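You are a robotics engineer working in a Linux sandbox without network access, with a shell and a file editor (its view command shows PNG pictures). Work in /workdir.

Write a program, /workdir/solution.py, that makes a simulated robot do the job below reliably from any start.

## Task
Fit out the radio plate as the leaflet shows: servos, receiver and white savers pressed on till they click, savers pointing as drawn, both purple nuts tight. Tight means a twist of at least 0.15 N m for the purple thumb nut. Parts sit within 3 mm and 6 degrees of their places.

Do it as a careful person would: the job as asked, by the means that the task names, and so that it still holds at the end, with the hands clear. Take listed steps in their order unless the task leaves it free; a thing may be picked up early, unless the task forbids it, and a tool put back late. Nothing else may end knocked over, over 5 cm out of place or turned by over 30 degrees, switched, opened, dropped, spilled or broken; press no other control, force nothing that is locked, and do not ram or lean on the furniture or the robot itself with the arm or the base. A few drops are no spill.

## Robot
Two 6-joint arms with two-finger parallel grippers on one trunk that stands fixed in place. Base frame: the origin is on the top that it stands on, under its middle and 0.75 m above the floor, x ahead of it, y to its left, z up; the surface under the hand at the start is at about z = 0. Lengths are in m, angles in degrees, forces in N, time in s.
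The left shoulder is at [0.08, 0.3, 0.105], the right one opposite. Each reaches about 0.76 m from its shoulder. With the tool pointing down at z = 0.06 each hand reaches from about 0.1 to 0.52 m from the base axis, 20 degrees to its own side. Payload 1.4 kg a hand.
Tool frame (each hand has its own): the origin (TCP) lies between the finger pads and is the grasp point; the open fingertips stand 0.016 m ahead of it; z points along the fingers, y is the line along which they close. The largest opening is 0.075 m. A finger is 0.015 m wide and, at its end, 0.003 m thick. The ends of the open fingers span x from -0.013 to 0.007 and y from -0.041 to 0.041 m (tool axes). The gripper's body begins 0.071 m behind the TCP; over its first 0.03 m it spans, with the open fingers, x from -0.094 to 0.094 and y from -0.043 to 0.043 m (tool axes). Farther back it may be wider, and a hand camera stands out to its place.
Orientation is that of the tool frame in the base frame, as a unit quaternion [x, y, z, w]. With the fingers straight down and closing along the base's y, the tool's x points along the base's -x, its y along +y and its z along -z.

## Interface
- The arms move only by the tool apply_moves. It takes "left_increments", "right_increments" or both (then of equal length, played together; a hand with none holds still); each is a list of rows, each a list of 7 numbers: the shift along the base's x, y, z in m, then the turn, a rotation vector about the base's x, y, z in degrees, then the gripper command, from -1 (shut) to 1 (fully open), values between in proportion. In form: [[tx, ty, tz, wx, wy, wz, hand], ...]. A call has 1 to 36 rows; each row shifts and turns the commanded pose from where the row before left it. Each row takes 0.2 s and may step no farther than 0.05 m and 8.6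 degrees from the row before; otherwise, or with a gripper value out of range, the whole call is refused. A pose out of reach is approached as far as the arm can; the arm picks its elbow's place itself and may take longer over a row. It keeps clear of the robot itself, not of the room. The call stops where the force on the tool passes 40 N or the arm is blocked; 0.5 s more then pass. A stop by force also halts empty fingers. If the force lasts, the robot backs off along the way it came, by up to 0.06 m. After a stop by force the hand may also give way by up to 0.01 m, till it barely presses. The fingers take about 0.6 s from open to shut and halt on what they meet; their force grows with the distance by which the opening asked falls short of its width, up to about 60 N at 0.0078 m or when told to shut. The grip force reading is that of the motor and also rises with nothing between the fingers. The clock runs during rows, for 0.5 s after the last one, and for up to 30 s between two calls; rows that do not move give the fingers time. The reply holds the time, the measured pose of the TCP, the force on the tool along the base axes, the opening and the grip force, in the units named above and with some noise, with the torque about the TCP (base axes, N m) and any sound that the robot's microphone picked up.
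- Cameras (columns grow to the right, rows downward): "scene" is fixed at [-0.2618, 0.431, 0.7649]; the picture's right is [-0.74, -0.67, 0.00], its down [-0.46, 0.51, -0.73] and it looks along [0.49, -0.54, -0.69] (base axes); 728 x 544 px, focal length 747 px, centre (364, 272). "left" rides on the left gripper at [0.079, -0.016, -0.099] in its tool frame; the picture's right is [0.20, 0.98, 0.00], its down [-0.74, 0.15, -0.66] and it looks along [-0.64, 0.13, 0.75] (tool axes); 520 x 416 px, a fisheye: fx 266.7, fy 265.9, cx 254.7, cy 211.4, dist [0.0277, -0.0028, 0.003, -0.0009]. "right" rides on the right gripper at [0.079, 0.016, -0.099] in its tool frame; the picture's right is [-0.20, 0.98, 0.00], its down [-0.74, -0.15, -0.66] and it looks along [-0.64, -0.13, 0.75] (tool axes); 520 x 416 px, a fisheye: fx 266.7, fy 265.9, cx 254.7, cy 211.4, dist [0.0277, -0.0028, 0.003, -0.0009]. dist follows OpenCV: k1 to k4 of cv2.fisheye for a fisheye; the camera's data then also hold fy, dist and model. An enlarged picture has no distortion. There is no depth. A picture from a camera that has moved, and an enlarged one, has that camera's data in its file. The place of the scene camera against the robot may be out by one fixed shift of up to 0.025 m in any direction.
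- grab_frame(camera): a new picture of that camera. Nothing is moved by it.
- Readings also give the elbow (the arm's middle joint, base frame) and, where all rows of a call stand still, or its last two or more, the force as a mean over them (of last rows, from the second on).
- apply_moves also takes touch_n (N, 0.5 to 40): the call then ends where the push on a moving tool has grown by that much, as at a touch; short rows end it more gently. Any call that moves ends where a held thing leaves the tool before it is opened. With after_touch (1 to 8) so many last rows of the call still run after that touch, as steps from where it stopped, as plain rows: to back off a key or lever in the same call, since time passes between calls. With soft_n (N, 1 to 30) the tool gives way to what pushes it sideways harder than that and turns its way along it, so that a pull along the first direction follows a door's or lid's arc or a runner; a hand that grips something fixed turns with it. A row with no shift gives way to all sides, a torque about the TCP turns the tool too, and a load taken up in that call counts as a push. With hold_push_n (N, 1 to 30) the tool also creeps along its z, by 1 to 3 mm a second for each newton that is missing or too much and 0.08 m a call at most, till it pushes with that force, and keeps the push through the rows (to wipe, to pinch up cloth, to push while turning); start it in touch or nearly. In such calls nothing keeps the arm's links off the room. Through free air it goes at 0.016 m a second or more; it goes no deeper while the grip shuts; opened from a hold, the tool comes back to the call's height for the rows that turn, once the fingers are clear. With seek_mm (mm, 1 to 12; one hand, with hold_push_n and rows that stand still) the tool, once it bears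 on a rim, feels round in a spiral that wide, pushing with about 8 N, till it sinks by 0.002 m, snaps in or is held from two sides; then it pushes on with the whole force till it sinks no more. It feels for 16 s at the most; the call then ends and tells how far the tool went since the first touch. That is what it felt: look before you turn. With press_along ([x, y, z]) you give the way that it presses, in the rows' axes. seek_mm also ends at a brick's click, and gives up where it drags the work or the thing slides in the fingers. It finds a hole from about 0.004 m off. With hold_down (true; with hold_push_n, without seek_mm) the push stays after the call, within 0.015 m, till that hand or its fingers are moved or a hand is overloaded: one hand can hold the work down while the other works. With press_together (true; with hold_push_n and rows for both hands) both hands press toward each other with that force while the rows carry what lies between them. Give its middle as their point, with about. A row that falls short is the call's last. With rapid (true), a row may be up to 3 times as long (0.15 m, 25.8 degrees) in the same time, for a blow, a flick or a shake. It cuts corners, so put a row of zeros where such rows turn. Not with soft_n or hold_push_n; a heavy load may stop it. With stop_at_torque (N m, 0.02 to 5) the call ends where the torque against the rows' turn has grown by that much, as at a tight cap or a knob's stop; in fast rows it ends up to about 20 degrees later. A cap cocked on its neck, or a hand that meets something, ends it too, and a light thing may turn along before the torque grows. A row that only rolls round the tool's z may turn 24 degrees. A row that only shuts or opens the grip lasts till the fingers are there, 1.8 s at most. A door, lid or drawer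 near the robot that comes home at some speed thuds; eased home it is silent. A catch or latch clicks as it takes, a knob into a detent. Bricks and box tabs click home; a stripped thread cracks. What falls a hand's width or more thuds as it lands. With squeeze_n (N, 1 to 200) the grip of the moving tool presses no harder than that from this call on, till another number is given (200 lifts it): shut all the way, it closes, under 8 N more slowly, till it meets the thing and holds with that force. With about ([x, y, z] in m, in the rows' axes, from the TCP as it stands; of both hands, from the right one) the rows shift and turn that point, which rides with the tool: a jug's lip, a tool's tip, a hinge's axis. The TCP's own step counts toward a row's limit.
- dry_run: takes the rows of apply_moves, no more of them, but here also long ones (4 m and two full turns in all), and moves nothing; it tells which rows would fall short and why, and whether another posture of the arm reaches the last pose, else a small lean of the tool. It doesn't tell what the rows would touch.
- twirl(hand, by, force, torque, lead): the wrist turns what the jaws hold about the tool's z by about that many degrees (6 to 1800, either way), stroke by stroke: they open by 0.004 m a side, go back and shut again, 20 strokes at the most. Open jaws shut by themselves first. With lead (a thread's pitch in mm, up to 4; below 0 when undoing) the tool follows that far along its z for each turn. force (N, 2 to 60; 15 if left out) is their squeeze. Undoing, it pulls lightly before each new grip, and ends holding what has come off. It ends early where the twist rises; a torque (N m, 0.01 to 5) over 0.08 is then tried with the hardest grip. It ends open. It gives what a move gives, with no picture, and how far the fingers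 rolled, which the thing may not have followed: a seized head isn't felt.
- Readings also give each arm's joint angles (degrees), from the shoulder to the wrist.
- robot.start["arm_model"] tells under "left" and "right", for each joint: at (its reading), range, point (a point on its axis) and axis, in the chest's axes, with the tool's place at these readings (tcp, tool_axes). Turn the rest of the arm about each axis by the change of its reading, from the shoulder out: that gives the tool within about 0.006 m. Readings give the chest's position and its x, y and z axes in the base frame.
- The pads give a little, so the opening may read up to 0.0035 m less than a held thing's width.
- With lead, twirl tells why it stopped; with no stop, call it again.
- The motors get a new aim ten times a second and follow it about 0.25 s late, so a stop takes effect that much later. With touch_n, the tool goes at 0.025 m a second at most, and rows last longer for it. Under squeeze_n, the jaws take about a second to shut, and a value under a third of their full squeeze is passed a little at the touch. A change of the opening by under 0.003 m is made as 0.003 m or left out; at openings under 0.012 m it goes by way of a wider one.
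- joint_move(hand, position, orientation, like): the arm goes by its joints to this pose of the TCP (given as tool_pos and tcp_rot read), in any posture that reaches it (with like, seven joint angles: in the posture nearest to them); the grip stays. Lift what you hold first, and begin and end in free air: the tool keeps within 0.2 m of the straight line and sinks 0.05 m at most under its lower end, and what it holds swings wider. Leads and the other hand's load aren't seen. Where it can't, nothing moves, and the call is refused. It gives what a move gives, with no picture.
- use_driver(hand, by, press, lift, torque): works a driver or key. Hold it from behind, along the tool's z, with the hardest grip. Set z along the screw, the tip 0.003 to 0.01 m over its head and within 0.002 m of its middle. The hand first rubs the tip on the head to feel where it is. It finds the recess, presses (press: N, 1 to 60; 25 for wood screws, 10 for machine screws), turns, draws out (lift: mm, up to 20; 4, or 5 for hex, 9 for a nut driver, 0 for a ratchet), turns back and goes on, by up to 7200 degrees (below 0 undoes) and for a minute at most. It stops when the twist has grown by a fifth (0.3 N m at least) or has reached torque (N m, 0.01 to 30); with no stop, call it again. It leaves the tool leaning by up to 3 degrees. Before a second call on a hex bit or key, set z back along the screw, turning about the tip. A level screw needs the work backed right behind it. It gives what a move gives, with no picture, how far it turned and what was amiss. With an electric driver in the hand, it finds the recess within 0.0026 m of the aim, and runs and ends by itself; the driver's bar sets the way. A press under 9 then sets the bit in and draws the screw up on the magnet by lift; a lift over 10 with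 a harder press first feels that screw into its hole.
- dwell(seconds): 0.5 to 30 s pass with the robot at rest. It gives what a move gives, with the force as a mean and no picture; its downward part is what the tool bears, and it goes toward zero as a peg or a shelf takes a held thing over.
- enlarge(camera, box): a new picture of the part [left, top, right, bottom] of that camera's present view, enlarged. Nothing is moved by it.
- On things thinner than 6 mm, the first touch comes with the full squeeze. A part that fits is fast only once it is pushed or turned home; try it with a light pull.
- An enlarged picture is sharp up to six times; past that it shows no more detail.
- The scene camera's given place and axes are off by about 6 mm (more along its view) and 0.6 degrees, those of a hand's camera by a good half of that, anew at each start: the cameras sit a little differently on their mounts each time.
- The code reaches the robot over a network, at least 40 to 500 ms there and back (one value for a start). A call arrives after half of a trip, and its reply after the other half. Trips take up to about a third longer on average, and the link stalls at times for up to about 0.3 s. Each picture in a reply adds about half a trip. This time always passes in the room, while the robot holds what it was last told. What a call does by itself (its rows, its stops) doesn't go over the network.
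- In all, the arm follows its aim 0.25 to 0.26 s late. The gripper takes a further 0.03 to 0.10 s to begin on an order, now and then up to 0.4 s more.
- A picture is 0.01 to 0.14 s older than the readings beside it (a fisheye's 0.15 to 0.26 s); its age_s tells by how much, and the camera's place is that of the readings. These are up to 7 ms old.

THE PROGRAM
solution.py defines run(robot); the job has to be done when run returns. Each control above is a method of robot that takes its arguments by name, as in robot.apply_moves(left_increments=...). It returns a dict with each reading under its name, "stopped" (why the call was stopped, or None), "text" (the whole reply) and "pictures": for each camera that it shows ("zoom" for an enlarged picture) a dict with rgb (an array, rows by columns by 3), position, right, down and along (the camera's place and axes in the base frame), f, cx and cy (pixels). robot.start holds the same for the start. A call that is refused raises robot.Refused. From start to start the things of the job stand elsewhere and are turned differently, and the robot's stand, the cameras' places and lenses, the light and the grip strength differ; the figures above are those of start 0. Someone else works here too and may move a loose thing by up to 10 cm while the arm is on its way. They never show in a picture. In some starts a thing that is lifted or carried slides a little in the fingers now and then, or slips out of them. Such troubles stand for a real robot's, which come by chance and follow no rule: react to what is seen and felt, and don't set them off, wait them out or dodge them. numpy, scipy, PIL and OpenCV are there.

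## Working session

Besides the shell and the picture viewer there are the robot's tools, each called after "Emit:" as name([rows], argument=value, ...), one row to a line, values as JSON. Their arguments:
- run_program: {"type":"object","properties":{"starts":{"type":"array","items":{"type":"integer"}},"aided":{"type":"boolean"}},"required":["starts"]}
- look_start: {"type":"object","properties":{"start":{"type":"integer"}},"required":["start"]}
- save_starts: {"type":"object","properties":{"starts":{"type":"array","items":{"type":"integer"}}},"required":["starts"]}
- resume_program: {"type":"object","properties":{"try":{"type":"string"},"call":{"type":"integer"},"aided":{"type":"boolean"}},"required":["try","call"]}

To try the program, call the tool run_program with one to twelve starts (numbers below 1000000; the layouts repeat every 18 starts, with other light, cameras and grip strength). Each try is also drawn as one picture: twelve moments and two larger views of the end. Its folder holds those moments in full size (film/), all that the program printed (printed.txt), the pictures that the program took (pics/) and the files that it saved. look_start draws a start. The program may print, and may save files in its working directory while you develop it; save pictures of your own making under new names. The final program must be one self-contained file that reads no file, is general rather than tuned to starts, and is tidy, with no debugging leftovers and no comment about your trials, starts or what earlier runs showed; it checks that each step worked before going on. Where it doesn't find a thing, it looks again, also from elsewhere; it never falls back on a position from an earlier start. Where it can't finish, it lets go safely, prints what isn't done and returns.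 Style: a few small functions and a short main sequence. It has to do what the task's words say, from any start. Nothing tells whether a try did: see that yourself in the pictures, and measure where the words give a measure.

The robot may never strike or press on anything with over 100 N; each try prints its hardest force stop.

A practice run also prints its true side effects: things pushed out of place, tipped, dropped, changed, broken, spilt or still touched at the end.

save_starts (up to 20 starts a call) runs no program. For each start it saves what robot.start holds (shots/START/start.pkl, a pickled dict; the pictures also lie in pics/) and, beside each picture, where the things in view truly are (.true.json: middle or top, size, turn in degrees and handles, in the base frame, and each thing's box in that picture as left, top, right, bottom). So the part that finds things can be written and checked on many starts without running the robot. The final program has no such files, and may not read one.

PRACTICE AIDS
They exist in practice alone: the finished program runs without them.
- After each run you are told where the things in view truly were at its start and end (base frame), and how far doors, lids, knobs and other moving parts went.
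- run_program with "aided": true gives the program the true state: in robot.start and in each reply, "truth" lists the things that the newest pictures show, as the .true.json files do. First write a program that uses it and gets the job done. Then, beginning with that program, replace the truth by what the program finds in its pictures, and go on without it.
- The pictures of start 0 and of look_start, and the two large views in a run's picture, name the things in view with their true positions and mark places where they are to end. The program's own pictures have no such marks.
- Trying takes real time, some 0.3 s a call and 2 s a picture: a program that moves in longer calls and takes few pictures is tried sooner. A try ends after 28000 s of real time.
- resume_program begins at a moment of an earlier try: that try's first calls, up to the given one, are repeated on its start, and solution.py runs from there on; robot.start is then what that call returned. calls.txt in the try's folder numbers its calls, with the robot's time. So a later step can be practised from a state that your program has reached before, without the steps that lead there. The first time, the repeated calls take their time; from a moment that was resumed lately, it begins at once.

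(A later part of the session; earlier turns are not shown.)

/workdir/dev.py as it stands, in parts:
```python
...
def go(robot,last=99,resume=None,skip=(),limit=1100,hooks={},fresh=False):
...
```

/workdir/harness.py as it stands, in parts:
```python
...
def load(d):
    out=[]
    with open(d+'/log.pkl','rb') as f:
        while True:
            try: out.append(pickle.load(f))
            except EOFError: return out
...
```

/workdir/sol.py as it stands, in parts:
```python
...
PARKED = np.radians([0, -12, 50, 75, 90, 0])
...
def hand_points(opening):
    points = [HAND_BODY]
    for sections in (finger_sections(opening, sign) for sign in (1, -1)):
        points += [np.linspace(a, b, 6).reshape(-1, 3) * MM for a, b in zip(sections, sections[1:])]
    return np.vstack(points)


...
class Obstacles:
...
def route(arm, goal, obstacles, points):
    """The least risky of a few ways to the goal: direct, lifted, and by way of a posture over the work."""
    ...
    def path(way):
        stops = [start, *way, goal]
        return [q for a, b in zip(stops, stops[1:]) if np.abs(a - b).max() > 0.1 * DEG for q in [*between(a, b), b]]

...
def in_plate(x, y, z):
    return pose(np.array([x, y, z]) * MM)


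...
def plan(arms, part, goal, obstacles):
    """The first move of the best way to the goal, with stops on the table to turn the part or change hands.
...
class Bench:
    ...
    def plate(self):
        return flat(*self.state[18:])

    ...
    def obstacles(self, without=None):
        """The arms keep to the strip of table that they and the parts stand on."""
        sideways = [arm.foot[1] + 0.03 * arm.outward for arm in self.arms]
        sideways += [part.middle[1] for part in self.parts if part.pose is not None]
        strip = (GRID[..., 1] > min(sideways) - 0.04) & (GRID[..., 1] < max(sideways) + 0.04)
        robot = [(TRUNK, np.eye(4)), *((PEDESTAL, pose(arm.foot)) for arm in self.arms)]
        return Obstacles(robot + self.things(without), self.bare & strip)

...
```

Emit:
run_program(starts=[415,73,55,37,423,422], aided=true)

```text
start 415: the program ran to its end; ended at 71 s after 45 calls; force stops 0; side effects: none; picture: runs/067_start415/film.png
truly, at the start (base frame, m): radio plate middle [0.186, 0.058, 0.045], turned -145.0 degrees; orange battery pack middle [0.305, -0.206, 0.015], turned -9.0 degrees; yellow battery bar middle [0.274, -0.328, 0.004], turned -87.0 degrees; blue servo middle [0.272, -0.114, 0.01], turned 117.0 degrees; white servo saver middle [0.215, -0.12, 0.006], turned 1.0 degrees; red servo middle [0.19, -0.215, 0.01], turned 64.0 degrees; white servo saver middle [0.335, -0.097, 0.006], turned -81.0 degrees; green receiver middle [0.367, 0.068, 0.009], turned 122.0 degrees; purple thumb nut middle [0.401, -0.142, 0.008], turned 30.0 degrees; purple thumb nut middle [0.397, -0.221, 0.008], turned 172.0 degrees; intake trumpet middle [0.355, 0.271, 0.021], turned -90.0 degrees; intake trumpet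 middle [0.359, 0.323, 0.021], turned -90.0 degrees; brass thumb nut middle [0.42, 0.295, 0.008], turned -90.0 degrees; intake trumpet middle [0.359, 0.219, 0.021], turned -90.0 degrees; brass thumb nut middle [0.42, 0.36, 0.008], turned -90.0 degrees; intake trumpet middle [0.355, 0.375, 0.021], turned -90.0 degrees
truly, at the end (base frame, m): radio plate middle [0.186, 0.058, 0.045], turned -145.0 degrees; orange battery pack middle [0.305, -0.206, 0.015], turned -9.0 degrees; yellow battery bar middle [0.274, -0.328, 0.004], turned -87.0 degrees; blue servo middle [0.272, -0.114, 0.01], turned 117.0 degrees; white servo saver middle [0.215, -0.12, 0.006], turned 1.0 degrees; red servo middle [0.19, -0.215, 0.01], turned 64.0 degrees; white servo saver middle [0.335, -0.097, 0.006], turned -81.0 degrees; green receiver middle [0.367, 0.068, 0.009], turned 122.0 degrees; purple thumb nut middle [0.401, -0.142, 0.008], turned 30.0 degrees; purple thumb nut middle [0.397, -0.221, 0.008], turned 172.0 degrees; intake trumpet middle [0.359, 0.323, 0.021], turned -90.0 degrees; intake trumpet middle [0.355, 0.271, 0.021], turned -90.0 degrees; brass thumb nut middle [0.42, 0.295, 0.008], turned -90.0 degrees; brass thumb nut middle [0.42, 0.36, 0.008], turned -90.0 degrees; intake trumpet middle [0.359, 0.219, 0.021], turned -90.0 degrees; intake trumpet middle [0.355, 0.375, 0.021], turned -90.0 degrees

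start 73: the program ran to its end; ended at 81 s after 46 calls; force stops 0; side effects: none; picture: runs/067_start73/film.png
truly, at the start (base frame, m): radio plate middle [0.186, 0.058, 0.045], turned -145.0 degrees; orange battery pack middle [0.305, -0.206, 0.015], turned -9.0 degrees; yellow battery bar middle [0.274, -0.328, 0.004], turned -87.0 degrees; blue servo middle [0.272, -0.114, 0.01], turned 117.0 degrees; white servo saver middle [0.215, -0.12, 0.006], turned 1.0 degrees; red servo middle [0.19, -0.215, 0.01], turned 64.0 degrees; white servo saver middle [0.335, -0.097, 0.006], turned -81.0 degrees; green receiver middle [0.367, 0.068, 0.009], turned 122.0 degrees; purple thumb nut middle [0.401, -0.142, 0.008], turned 30.0 degrees; purple thumb nut middle [0.397, -0.221, 0.008], turned 172.0 degrees; intake trumpet middle [0.355, 0.271, 0.021], turned -90.0 degrees; intake trumpet middle [0.359, 0.323, 0.021], turned -90.0 degrees; brass thumb nut middle [0.42, 0.295, 0.008], turned -90.0 degrees; intake trumpet middle [0.359, 0.219, 0.021], turned -90.0 degrees; brass thumb nut middle [0.42, 0.36, 0.008], turned -90.0 degrees; intake trumpet middle [0.355, 0.375, 0.021], turned -90.0 degrees
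truly, at the end (base frame, m): radio plate middle [0.186, 0.058, 0.045], turned -145.0 degrees; orange battery pack middle [0.305, -0.206, 0.015], turned -9.0 degrees; yellow battery bar middle [0.274, -0.328, 0.004], turned -87.0 degrees; blue servo middle [0.272, -0.114, 0.01], turned 117.0 degrees; white servo saver middle [0.215, -0.12, 0.006], turned 1.0 degrees; red servo middle [0.19, -0.215, 0.01], turned 64.0 degrees; white servo saver middle [0.335, -0.097, 0.006], turned -81.0 degrees; green receiver middle [0.367, 0.068, 0.009], turned 122.0 degrees; purple thumb nut middle [0.401, -0.142, 0.008], turned 30.0 degrees; purple thumb nut middle [0.397, -0.221, 0.008], turned 172.0 degrees; intake trumpet middle [0.355, 0.271, 0.021], turned -90.0 degrees; intake trumpet middle [0.359, 0.323, 0.021], turned -90.0 degrees; brass thumb nut middle [0.42, 0.295, 0.008], turned -90.0 degrees; brass thumb nut middle [0.42, 0.36, 0.008], turned -90.0 degrees; intake trumpet middle [0.359, 0.219, 0.021], turned -90.0 degrees; intake trumpet middle [0.355, 0.375, 0.021], turned -90.0 degrees

start 55: the program ran to its end; ended at 72 s after 46 calls; force stops 0; side effects: none; picture: runs/067_start55/film.png
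truly, at the start (base frame, m): radio plate middle [0.186, 0.058, 0.045], turned -145.0 degrees; orange battery pack middle [0.305, -0.206, 0.015], turned -9.0 degrees; yellow battery bar middle [0.274, -0.328, 0.004], turned -87.0 degrees; blue servo middle [0.272, -0.114, 0.01], turned 117.0 degrees; white servo saver middle [0.215, -0.12, 0.006], turned 1.0 degrees; red servo middle [0.19, -0.215, 0.01], turned 64.0 degrees; white servo saver middle [0.335, -0.097, 0.006], turned -81.0 degrees; green receiver middle [0.367, 0.068, 0.009], turned 122.0 degrees; purple thumb nut middle [0.401, -0.142, 0.008], turned 30.0 degrees; purple thumb nut middle [0.397, -0.221, 0.008], turned 172.0 degrees; intake trumpet middle [0.355, 0.271, 0.021], turned -90.0 degrees; intake trumpet middle [0.359, 0.323, 0.021], turned -90.0 degrees; brass thumb nut middle [0.42, 0.295, 0.008], turned -90.0 degrees; intake trumpet middle [0.359, 0.219, 0.021], turned -90.0 degrees; brass thumb nut middle [0.42, 0.36, 0.008], turned -90.0 degrees; intake trumpet middle [0.355, 0.375, 0.021], turned -90.0 degrees
truly, at the end (base frame, m): radio plate middle [0.186, 0.058, 0.045], turned -145.0 degrees; orange battery pack middle [0.305, -0.206, 0.015], turned -9.0 degrees; yellow battery bar middle [0.274, -0.328, 0.004], turned -87.0 degrees; blue servo middle [0.272, -0.114, 0.01], turned 117.0 degrees; white servo saver middle [0.215, -0.12, 0.006], turned 1.0 degrees; red servo middle [0.19, -0.215, 0.01], turned 64.0 degrees; white servo saver middle [0.335, -0.097, 0.006], turned -81.0 degrees; green receiver middle [0.367, 0.068, 0.009], turned 122.0 degrees; purple thumb nut middle [0.401, -0.142, 0.008], turned 30.0 degrees; purple thumb nut middle [0.397, -0.221, 0.008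], turned 172.0 degrees; intake trumpet middle [0.355, 0.271, 0.021], turned -90.0 degrees; intake trumpet middle [0.359, 0.323, 0.021], turned -90.0 degrees; brass thumb nut middle [0.42, 0.295, 0.008], turned -90.0 degrees; brass thumb nut middle [0.42, 0.36, 0.008], turned -90.0 degrees; intake trumpet middle [0.359, 0.219, 0.021], turned -90.0 degrees; intake trumpet middle [0.355, 0.375, 0.021], turned -90.0 degrees

start 37: the program ran to its end; ended at 72 s after 44 calls; force stops 0; side effects: none; picture: runs/067_start37/film.png
truly, at the start (base frame, m): radio plate middle [0.186, 0.058, 0.045], turned -145.0 degrees; orange battery pack middle [0.305, -0.206, 0.015], turned -9.0 degrees; yellow battery bar middle [0.274, -0.328, 0.004], turned -87.0 degrees; blue servo middle [0.272, -0.114, 0.01], turned 117.0 degrees; white servo saver middle [0.215, -0.12, 0.006], turned 1.0 degrees; red servo middle [0.19, -0.215, 0.01], turned 64.0 degrees; white servo saver middle [0.335, -0.097, 0.006], turned -81.0 degrees; green receiver middle [0.367, 0.068, 0.009], turned 122.0 degrees; purple thumb nut middle [0.401, -0.142, 0.008], turned 30.0 degrees; purple thumb nut middle [0.397, -0.221, 0.008], turned 172.0 degrees; intake trumpet middle [0.355, 0.271, 0.021], turned -90.0 degrees; intake trumpet middle [0.359, 0.323, 0.021], turned -90.0 degrees; brass thumb nut middle [0.42, 0.295, 0.008], turned -90.0 degrees; intake trumpet middle [0.359, 0.219, 0.021], turned -90.0 degrees; brass thumb nut middle [0.42, 0.36, 0.008], turned -90.0 degrees; intake trumpet middle [0.355, 0.375, 0.021], turned -90.0 degrees
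truly, at the end (base frame, m): radio plate middle [0.186, 0.058, 0.045], turned -145.0 degrees; orange battery pack middle [0.305, -0.206, 0.015], turned -9.0 degrees; yellow battery bar middle [0.274, -0.328, 0.004], turned -87.0 degrees; blue servo middle [0.272, -0.114, 0.01], turned 117.0 degrees; white servo saver middle [0.215, -0.12, 0.006], turned 1.0 degrees; red servo middle [0.19, -0.215, 0.01], turned 64.0 degrees; white servo saver middle [0.335, -0.097, 0.006], turned -81.0 degrees; green receiver middle [0.367, 0.068, 0.009], turned 122.0 degrees; purple thumb nut middle [0.401, -0.142, 0.008], turned 30.0 degrees; purple thumb nut middle [0.397, -0.221, 0.008], turned 172.0 degrees; intake trumpet middle [0.359, 0.323, 0.021], turned -90.0 degrees; intake trumpet middle [0.355, 0.271, 0.021], turned -90.0 degrees; brass thumb nut middle [0.42, 0.295, 0.008], turned -90.0 degrees; brass thumb nut middle [0.42, 0.36, 0.008], turned -90.0 degrees; intake trumpet middle [0.359, 0.219, 0.021], turned -90.0 degrees; intake trumpet middle [0.355, 0.375, 0.021], turned -90.0 degrees

start 423: the program ran to its end; ended at 75 s after 58 calls; force stops 0; side effects: none; picture: runs/067_start423/film.png
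truly, at the start (base frame, m): radio plate middle [0.321, -0.248, 0.045], turned 177.0 degrees; orange battery pack middle [0.468, -0.401, 0.015], turned -6.0 degrees; yellow battery bar middle [0.364, -0.362, 0.004], turned -114.0 degrees; blue servo middle [0.092, -0.091, 0.01], turned -25.0 degrees; white servo saver middle [0.498, -0.144, 0.006], turned -166.0 degrees; red servo middle [0.504, 0.067, 0.01], turned 0.0 degrees; white servo saver middle [0.414, -0.041, 0.006], turned 81.0 degrees; green receiver middle [0.427, -0.127, 0.009], turned -101.0 degrees; purple thumb nut middle [0.503, -0.274, 0.008], turned -144.0 degrees; purple thumb nut middle [0.397, -0.473, 0.008], turned 168.0 degrees; intake trumpet middle [0.405, 0.225, 0.021], turned -90.0 degrees; camshaft middle [0.45, 0.37, 0.019], turned -90.0 degrees; engine crankcase middle [0.345, 0.37, 0.07], turned -90.0 degrees; crankshaft middle [0.487, 0.369, 0.025], turned -90.0 degrees; brass thumb nut middle [0.47, 0.21, 0.008], turned -90.0 degrees; intake trumpet middle [0.409, 0.173, 0.021], turned -90.0 degrees
truly, at the end (base frame, m): radio plate middle [0.321, -0.248, 0.045], turned 177.0 degrees; orange battery pack middle [0.468, -0.401, 0.015], turned -6.0 degrees; yellow battery bar middle [0.364, -0.362, 0.004], turned -114.0 degrees; blue servo middle [0.092, -0.091, 0.01], turned -25.0 degrees; white servo saver middle [0.498, -0.144, 0.006], turned -166.0 degrees; red servo middle [0.504, 0.067, 0.01], turned 0.0 degrees; white servo saver middle [0.414, -0.041, 0.006], turned 81.0 degrees; green receiver middle [0.427, -0.127, 0.009], turned -101.0 degrees; purple thumb nut middle [0.503, -0.274, 0.008], turned -144.0 degrees; purple thumb nut middle [0.397, -0.473, 0.008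], turned 168.0 degrees; intake trumpet middle [0.405, 0.225, 0.021], turned -90.0 degrees; camshaft middle [0.45, 0.37, 0.019], turned -90.0 degrees; engine crankcase middle [0.345, 0.37, 0.07], turned -90.0 degrees; crankshaft middle [0.487, 0.369, 0.025], turned -90.0 degrees; brass thumb nut middle [0.47, 0.21, 0.008], turned -90.0 degrees; wooden shaft rest middle [0.47, 0.37, 0.015], turned -90.0 degrees

start 422: the program ran to its end; ended at 134 s after 88 calls; force stops 0; side effects: none; picture: runs/067_start422/film.png
truly, at the start (base frame, m): radio plate middle [0.348, -0.185, 0.045], turned 82.0 degrees; orange battery pack middle [0.164, -0.349, 0.015], turned -145.0 degrees; yellow battery bar middle [0.188, -0.531, 0.004], turned -100.0 degrees; blue servo middle [0.336, -0.376, 0.01], turned 18.0 degrees; white servo saver middle [0.428, -0.325, 0.006], turned 67.0 degrees; red servo middle [0.461, -0.187, 0.01], turned 59.0 degrees; white servo saver middle [0.245, -0.164, 0.006], turned 92.0 degrees; green receiver middle [0.458, -0.572, 0.009], turned 74.0 degrees; purple thumb nut middle [0.364, -0.588, 0.008], turned -172.0 degrees; purple thumb nut middle [0.481, -0.409, 0.008], turned -31.0 degrees; camshaft middle [0.45, 0.27, 0.019], turned -90.0 degrees; engine crankcase middle [0.345, 0.27, 0.07], turned -90.0 degrees; crankshaft middle [0.487, 0.269, 0.025], turned -90.0 degrees; wooden shaft rest middle [0.47, 0.27, 0.015], turned -90.0 degrees; intake trumpet middle [0.405, 0.125, 0.021], turned -90.0 degrees; brass thumb nut middle [0.47, 0.11, 0.008], turned -90.0 degrees
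truly, at the end (base frame, m): radio plate middle [0.348, -0.185, 0.045], turned 82.0 degrees; orange battery pack middle [0.164, -0.349, 0.015], turned -145.0 degrees; yellow battery bar middle [0.188, -0.531, 0.004], turned -100.0 degrees; blue servo middle [0.336, -0.376, 0.01], turned 18.0 degrees; white servo saver middle [0.428, -0.325, 0.006], turned 67.0 degrees; red servo middle [0.461, -0.187, 0.01], turned 59.0 degrees; white servo saver middle [0.245, -0.164, 0.006], turned 92.0 degrees; green receiver middle [0.458, -0.572, 0.009], turned 74.0 degrees; purple thumb nut middle [0.364, -0.588, 0.008], turned -172.0 degrees; purple thumb nut middle [0.481, -0.409, 0.008], turned -31.0 degrees; intake trumpet middle [0.409, -0.031, 0.021], turned -90.0 degrees
```

```bash
cd /workdir && ./py tmp/lk.py 067; for d in runs/067_*; do echo == $d; grep -E "FOUND|SETBACK|FAILED" $d/log.txt | cut -c1-120; done
```

```text
067_start37 pl [186.  58.] sh [6. 2.] [-3. -4.] q[39.  6. 98.  5.] [-12.  -5.] q[-12. -12.  81.  14.] [-10.  -0.] q[ 21. -18.  66.  22.]
067_start415 pl [186.  58.] sh [7. 4.] [-5. -6.] q[39.  6. 99.  4.] [ -8. -10.] q[ 18. -10. 107.  14.] [-10.  -2.] q[ 21. -18.  66.  23.]
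067_start422 pl [ 348. -185.] sh [ -0. -13.] [3. 9.] q[24. 10. 78. -7.] [-1. -3.] q[-6. -2. 84. -9.] - q[ 75. -23.  92.  -7.]
067_start423 pl [ 321. -248.] sh [0. 3.] [-1.  1.] q[39.  5. 96.  4.] [ 0. -4.] q[  9. -13.  99.   8.] [0. 7.] q[ 61. -27.  87.  -1.]
067_start55 pl [186.  58.] sh [7. 1.] [-6. -4.] q[40.  6. 98.  4.] [-13.  -5.] q[-12. -12.  81.  13.] [-14.  -0.] q[ 21. -18.  65.  21.]
067_start73 pl [186.  58.] sh [3. 4.] [-3. -5.] q[40.  6. 99.  5.] [-4. -9.] q[ 18. -10. 106.  15.] [-9. -4.] q[ 20. -17.  65.  22.]
== runs/067_start37
[44] FOUND blue servo [ 6.4  1.3 -0.1] yaw 68
[44] FOUND red servo [ 5.9  0.2 -0.3] yaw 68
[44] FOUND green receiver [ 6.1  2.  -0.5] yaw 0
[44] FOUND orange battery [ 5.6  1.  -0.5] yaw 0
[44] FOUND yellow bar [ 6.4  0.4 -0.1] yaw -179
[44] FOUND purple nut [ 5.8  1.5 -0.5] yaw -17
[44] FOUND purple nut [ 6.2  1.4 -0.5] yaw -147
[44] FOUND white saver [ 5.8  1.1 -0.4] yaw 0
[44] FOUND white saver [ 6.1  0.9 -0.4] yaw 0
== runs/067_start415
[45] FOUND blue servo [ 7.   3.7 -0. ] yaw 68
[45] FOUND red servo [5.9 3.1 0.1] yaw 68
[45] FOUND green receiver [ 7.3  3.8 -0.5] yaw 0
[45] FOUND orange battery [ 6.5  3.5 -0.6] yaw 179
[45] FOUND yellow bar [ 6.5  2.3 -0.1] yaw 179
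[45] FOUND purple nut [ 6.8  3.1 -0.5] yaw -148
[45] FOUND purple nut [ 6.6  3.2 -0.5] yaw -31
[45] FOUND white saver [ 6.5  3.1 -0.4] yaw 0
[45] FOUND white saver [ 6.7  3.4 -0.3] yaw 0
== runs/067_start422
[88] FOUND blue servo [  0.6 -14.5  -0.6] yaw -110
[88] FOUND red servo [  0.5 -14.   -0.5] yaw 69
[88] FOUND green receiver [ -0.2 -14.1  -0.6] yaw 0
[88] FOUND orange battery [ -0.3 -14.   -0.6] yaw 179
[88] FOUND yellow bar [ -5.4 -16.6   0.1] yaw 179
[88] FOUND purple nut [ -0.7 -13.5  -0.5] yaw 43
[88] FOUND purple nut [ -0.7 -13.7  -0.5] yaw 173
[88] FOUND white saver [ -0.1 -13.9  -0.4] yaw 0
[88] FOUND white saver [  0.3 -13.6  -0.4] yaw 0
== runs/067_start423
[58] FOUND blue servo [1.8 3.6 0.2] yaw 68
[58] FOUND red servo [ 2.7  6.5 -0.3] yaw 69
[58] FOUND green receiver [ 1.2  2.1 -0.5] yaw 0
[58] FOUND orange battery [ 2.  -0.4 -0.8] yaw 178
[58] FOUND yellow bar [ 0.8  0.7 -0. ] yaw 179
[58] FOUND purple nut [ 0.4  5.3 -0.7] yaw 143
[58] FOUND purple nut [ 0.8 -0.5 -0.5] yaw -144
[58] FOUND white saver [ 2.   1.3 -0.4] yaw 0
[58] FOUND white saver [ 2.1  1.2 -0.4] yaw 0
== runs/067_start55
[46] FOUND blue servo [ 5.7  0.  -0.1] yaw 68
[46] FOUND red servo [ 4.2 -0.7 -0.2] yaw 68
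[46] FOUND green receiver [ 6.7  0.1 -0.5] yaw 0
[46] FOUND orange battery [ 4.8 -0.5 -0.6] yaw 179
[46] FOUND yellow bar [ 4.3 -1.3 -0. ] yaw -179
[46] FOUND purple nut [ 5.  -0.8 -0.5] yaw -30
[46] FOUND purple nut [ 4.9 -0.9 -0.5] yaw -147
[46] FOUND white saver [ 5.2 -0.7 -0.4] yaw 0
[46] FOUND white saver [ 5.4 -0.1 -0.4] yaw 0
== runs/067_start73
[46] FOUND blue servo [ 2.8  3.4 -0.2] yaw 68
[46] FOUND red servo [ 2.1  2.6 -0.6] yaw 68
[46] FOUND green receiver [ 3.6  3.3 -0.6] yaw 0
[46] FOUND orange battery [ 2.   2.7 -0.6] yaw -179
[46] FOUND yellow bar [ 1.7  3.5 -0.1] yaw 179
[46] FOUND purple nut [ 2.1  3.1 -0.5] yaw -30
[46] FOUND purple nut [ 2.   3.2 -0.5] yaw -148
[46] FOUND white saver [ 2.7  3.1 -0.4] yaw 0
[46] FOUND white saver [ 2.5  2.7 -0.4] yaw 0
```

```bash
cd /workdir && cat > solution.py <<'E'
import sys; sys.path.insert(0,'/workdir')
import dev
def run(robot): dev.go(robot,last=3,limit=600,fresh=True)
E
cat runs/062_start419/printed.txt | head -8; sed -n 45,58p runs/062_start419/calls.txt
```

```text
Setback with the steering servo: it does not lie as it did.
Setback with the steering servo: a move was cut short.
Setback with the steering servo: a move was cut short.
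Setback with the steering servo: a move was cut short.
Setback with the steering servo: a move was cut short.
Setback with the steering servo: a move was cut short.
Setback with the steering servo: a move was cut short.
Setback with the steering servo: a move was cut short.
45 79.0 s enlarge
46 81.7 s apply_moves
47 82.4 s joint_move
48 84.8 s apply_moves
49 86.0 s apply_moves
50 91.5 s apply_moves
51 91.5 s grab_frame
52 91.8 s enlarge
53 105.5 s apply_moves
54 106.3 s joint_move
55 107.7 s apply_moves
56 108.4 s joint_move
57 110.8 s apply_moves
58 112.0 s apply_moves
```

Emit:
resume_program(try="062_start419", call=52, aided=true)

```text
start 419: the program ran to its end; ended at 954 s after 351 calls; force stops 0; side effects: none; picture: runs/068_start419/film.png
truly, at the start (base frame, m): radio plate middle [0.36, -0.178, 0.045], turned -7.0 degrees; orange battery pack middle [0.259, 0.005, 0.015], turned 75.0 degrees; yellow battery bar middle [0.269, -0.325, 0.004], turned -80.0 degrees; blue servo middle [0.155, -0.254, 0.01], turned 55.0 degrees; white servo saver middle [0.508, 0.143, 0.006], turned -149.0 degrees; red servo middle [0.164, 0.027, 0.01], turned -117.0 degrees; white servo saver middle [0.269, 0.067, 0.006], turned -15.0 degrees; green receiver middle [0.412, 0.06, 0.009], turned 144.0 degrees; purple thumb nut middle [0.357, -0.321, 0.008], turned 139.0 degrees; purple thumb nut middle [0.381, -0.079, 0.008], turned -14.0 degrees; intake trumpet middle [0.355, 0.271, 0.021], turned -90.0 degrees; intake trumpet middle [0.359, 0.323, 0.021], turned -90.0 degrees; brass thumb nut middle [0.42, 0.295, 0.008], turned -90.0 degrees; intake trumpet middle [0.359, 0.219, 0.021], turned -90.0 degrees; brass thumb nut middle [0.42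, 0.36, 0.008], turned -90.0 degrees; intake trumpet middle [0.355, 0.375, 0.021], turned -90.0 degrees
truly, at the end (base frame, m): radio plate middle [0.36, -0.178, 0.045], turned -7.0 degrees; orange battery pack middle [0.259, 0.005, 0.015], turned 75.0 degrees; yellow battery bar middle [0.266, -0.323, 0.004], turned -80.0 degrees; blue servo middle [0.287, -0.17, 0.038], turned -7.0 degrees; red servo middle [0.33, -0.175, 0.038], turned -6.0 degrees; white servo saver middle [0.269, 0.067, 0.006], turned -15.0 degrees; green receiver middle [0.412, 0.06, 0.009], turned 144.0 degrees; purple thumb nut middle [0.357, -0.321, 0.008], turned 139.0 degrees; purple thumb nut middle [0.381, -0.079, 0.008], turned -14.0 degrees; radio plate leaflet middle [0.589, -0.105, 0.133], turned -90.0 degrees
Setback with the steering servo: a move was cut short.
Setback with the steering servo: a move was cut short.
Setback with the steering servo: something is in the way.
Setback with the steering servo: a move was cut short.
Setback with the steering servo: it does not lie as it did.
Setback with the speed servo: it is not in the fingers as it should be.
```

```bash
cd /workdir && grep -v -E "see_plate|identify|OFF|see_held" runs/068_start419/log.txt | cut -c1-220 | head -120
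```

```text
[4] STEP 1 t 92.9
[7] match_plate score 0.76/491 [ 360.1 -183.3   -6.7] 7.0s
[14] find_mount score 0.79/792 [  81.9   17.7 -103.1] 4.3s
[59] CHECKPOINT 1
[59] FOUND blue servo [ 1.3 -0.3 -0.5] yaw -10
[59] FOUND red servo [2.3 2.7 0.1] yaw 69
[59] FOUND green receiver [ 1.1 -5.2 -0.7] yaw -1
[59] FOUND orange battery [ 3.3  3.3 -0.6] yaw 0
[59] FOUND yellow bar [ 0.8  0.3 -0.1] yaw -179
[59] FOUND purple nut [ 0.7  0.4 -0.5] yaw -138
[59] FOUND purple nut [ 5.2  2.4 -0.3] yaw 39
[59] FOUND white saver [ 3.7  4.8 -0.3] yaw 0
[59] FOUND white saver [ 1.1 -6.3 -0.5] yaw 0
[59] STEP 2 t 167.8
[60] PLAN blue servo right 24 [0. 0.] [200.  -37.9  10. ]
[62]   >> apply_moves right hand out of reach, approached as far as the arm can: row 33 (row 33: the arm would meet the robot's body; short by 0.005 m and 1.0 degrees)
[63] SETBACK a move was cut short
[69] PLAN blue servo right 24 [0. 0.] [231.  179.1  10. ]
[71] loose blue servo 0.75 0.74 [ 0.1 -0.  -0.2  0.2  0.1  0. ]
[71] see_loose score 0.75/286 [ 154.2 -313.1   12.6] 3.1s
[72]   >> apply_moves right hand out of reach, approached as far as the arm can: row 5 (row 5: the arm would meet the robot's body; short by 0.004 m and 1.0 degrees)
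[73] SETBACK a move was cut short
[79] PLAN blue servo right 42 [  0. -20.] [231.  179.1  10. ]
[81] loose blue servo 0.74 0.74 [-0.   0.   0.1 -0.   0.   0. ]
[81] see_loose score 0.74/286 [ 153.7 -313.    13.4] 2.8s
[84] lower -9.113052555382424
[84] SETBACK something is in the way
[90] PLAN blue servo right 42 [  0. -20.] [231.  179.1  10. ]
[92] loose blue servo 0.74 0.74 [-0.  0.  0.  0. -0. -0.]
[92] see_loose score 0.74/286 [ 153.5 -313.    13.4] 2.4s
[95] lower -8.753113297020567
[99] too deep -10.6
[103] set down [-0.1  2.4  6.2  0.9  0.  -0.2] [0.3, 0.6, 4.5]
[107] PLAN blue servo right -40 [0. 0.] [ 160. -120.    0.]
[110] loose blue servo 0.82 0.35 [ -8.1 -21.8  -8.1   0.5  -2.  178.9]
[110] see_loose score 0.82/405 [223.3 164.8  17.8] 2.9s
[112] lower 0.2182750176216927
[115] too deep 0.6
[116]   >> apply_moves stopped in row 5 (right hand): the held thing left the tool; the commanded pose is now the measured one
[117] SETBACK a move was cut short
[123] PLAN blue servo right -45 [0. 0.] [ 160. -120.    0.]
[125] loose blue servo 0.18 0.32 [ -4.1 -84.2 -19.7 -90.6 -25.9  51.7]
[125] see_loose score 0.32/364 FAILED 2.9s
[125] SETBACK it does not lie as it did
[146] PLAN blue servo left 0 [0. 0.] [344.4 138.8  41.3]
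[152] find_mount score 0.82/754 [ 80.6 -16.  -96.6] 15.6s
[176] PLAN blue servo left 0 [0. 0.] [344.4 138.8  41.3]
[178] loose blue servo 0.85 0.84 [-0.  -0.   0.1  0.   0.  -0. ]
[178] see_loose score 0.85/214 [147.9 176.9  17.4] 3.2s
[182] lower -0.051553079284439446
[185] too deep 1.4
[189] set down [ 0.4 -0.4 -0.4 -0.3 -0.4 -0.3] [-2.1, 2.6, 2.9]
[193] PLAN blue servo right 45 [0. 0.] [304.9 -75.1  19.4]
[197] loose blue servo 0.77 0.76 [ 0.1  0.  -0.2 -0.   0.1  0. ]
[197] see_loose score 0.77/252 [342.2 144.6  25.6] 2.6s
[201] lower -2.527659943397917
[202] lower -2.3469456255437864
[205] too deep -2.4
[209] set down [ 3.2  1.7  1.9  0.4 -0.8 -0.3] [-0.4, -1.3, 4.6]
[213] PLAN blue servo left 30 [0. 0.] [200. -60.   0.]
[216] loose blue servo 0.70 0.70 [-0.  -0.   0.1 -0.   0.  -0. ]
[216] see_loose score 0.70/328 [318.  -63.1  24.7] 2.8s
[221] lower 1.079658569051678
[224] too deep 0.9
[231] set down [ 1.9 -3.9  0.5 -0.6 -0.2 -0.1] [-1.3, -0.1, 4.4]
[235] PLAN blue servo right 0 [0. 0.] None
[238] loose blue servo 0.69 0.69 [ 0. -0. -0.  0.  0. -0.]
[238] see_loose score 0.69/394 [198.1 -61.6  24. ] 3.3s
[240] lower 0.38449209633277526
[243] too deep 0.5
[263] press 12 [ 0.1  0.1 -0.1 -0.1 -0.1 -0. ] [-1.8, 0.0, 9.9]
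[266]   >> apply_moves heard: snap
[266] press 18 [-0.3  0.3 -0.8  0.1  0.1  0. ] [-1.2, -2.1, 8.6]
[268] CHECKPOINT 2
[268] STEP 3 t 756.2
[269] PLAN red servo left -40 [0. 0.] [160.  40.   0.]
[272] loose red servo 0.76 0.76 [-0. -0.  0. -0.  0. -0.]
[272] see_loose score 0.76/406 [167.8  28.2   9.1] 3.0s
[275] lower 0.2624043254367304
[277]   >> apply_moves stopped in row 6 (left hand): the held thing left the tool; the commanded pose is now the measured one
[279] SETBACK it is not in the fingers as it should be
[285] PLAN red servo left -45 [0. 0.] [160.  40.   0.]
[287] loose red servo 0.76 0.76 [-0.  0.  0.  0.  0. -0.]
[287] see_loose score 0.76/406 [166.8  22.7   9.4] 3.4s
[290] lower 0.49543172777663513
[293] too deep 0.9
[297] set down [-1.5 -0.7 -1.3 -0.7  0.4 -0.2] [0.5, 0.2, 2.4]
[301] PLAN red servo right 0 [0. 0.] None
[304] loose red servo 0.71 0.71 [-0.   0.  -0.1 -0.   0.   0. ]
[304] see_loose score 0.71/393 [158.8  43.3  27.1] 3.3s
[308] lower -1.8819417260121651
[311] too deep -1.2
[349]   >> apply_moves heard: snap
[349] press 12 [ 0.7 -1.  -1.4 -0.2 -0.7 -0.3] [2.5, 0.4, 8.4]
[351] CHECKPOINT 3
```

View /workdir/runs/068_start419/film.png

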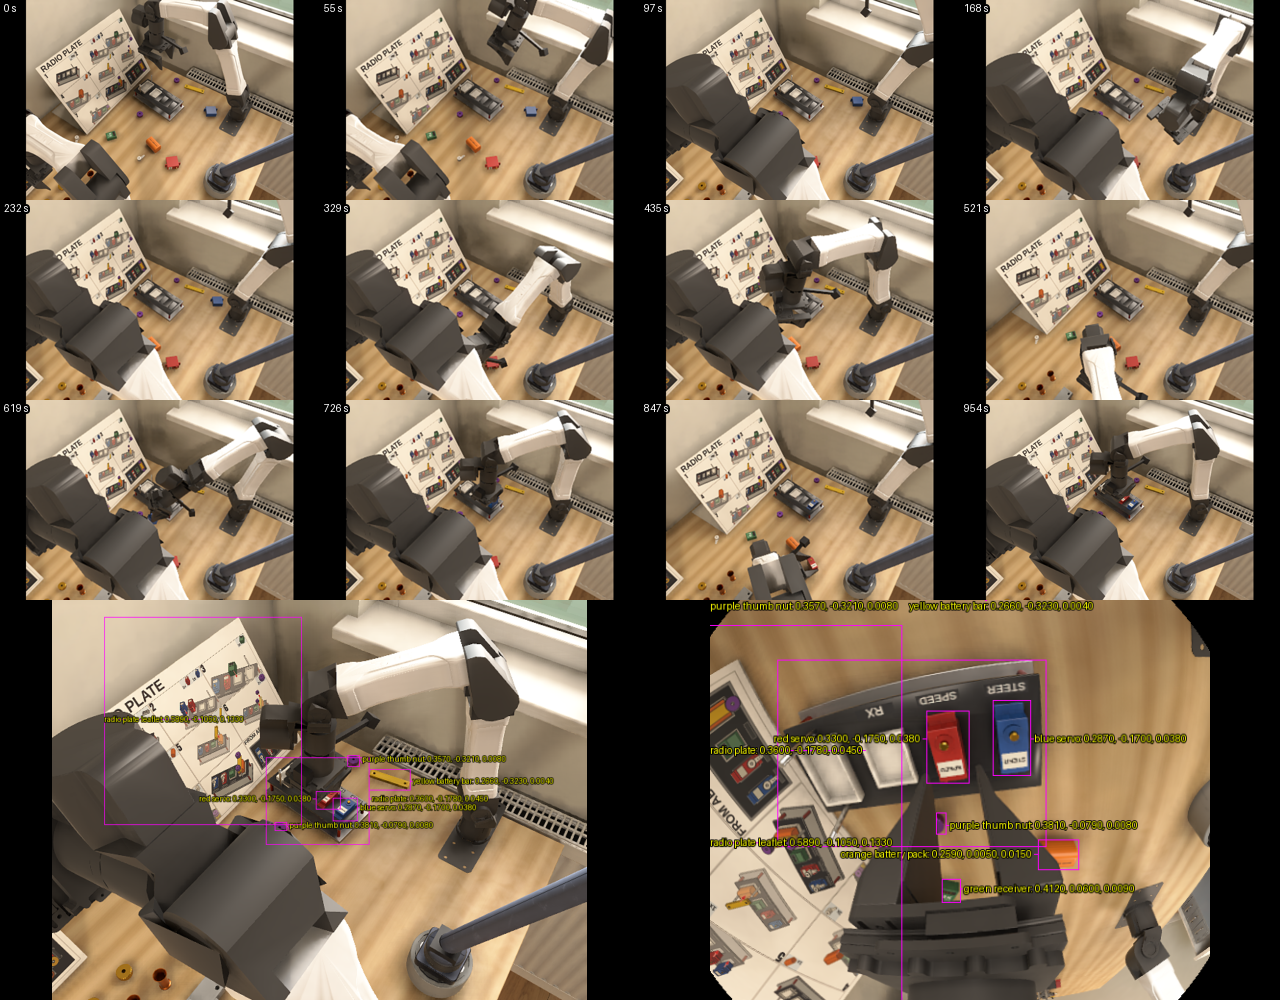

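```bash
cd /workdir && cat > tmp/tplan.py <<'E'
from sol import *; import sol,pickle,time
b=pickle.load(open('runs/068_start419/ck_1.pkl','rb'))
for p,pl in zip(b.parts[:5],[in_plate(-74,0,16),in_plate(-30,0,16),in_plate(14,0,43.5),in_plate(66,0,43.5),in_plate(66,0,72.5)]):
    t=time.process_time(); ob=b.obstacles(p); t1=time.process_time(); r=plan(b.arms,p,b.plate@pl,ob); print(p.name,len(p.grasps),'%.1f %.1f'%(t1-t,time.process_time()-t1))
t=time.process_time(); route(b.arms[0],PARKED,ob,hand_points(.075)); print(time.process_time()-t)
E
./py tmp/tplan.py; uptime; ls -l --time-style=full-iso runs/068_start419/ck_* runs/068_start419/ov | awk '{print $7,$9}' | cut -c1-8,19- | head -60 | column -c 200
```

```text
blue servo 194 0.0 6.9
red servo 194 0.0 7.0
green receiver 36 0.0 2.8
orange battery 220 0.0 0.1
yellow bar 90 0.0 0.2
0.18647679999999767
 11:59:36 up 18:27,  0 users,  load average: 0.33, 0.21, 0.36bash: column: command not found
```

```bash
cd /workdir && cp -r src tmp/src_v14 && cp final.py tmp/final_v14.py && cat > solution.py <<'E'
import sys; sys.path.insert(0,'/workdir')
import dev
def run(robot): dev.go(robot,limit=1500)
E
```

```text
(no output)
```

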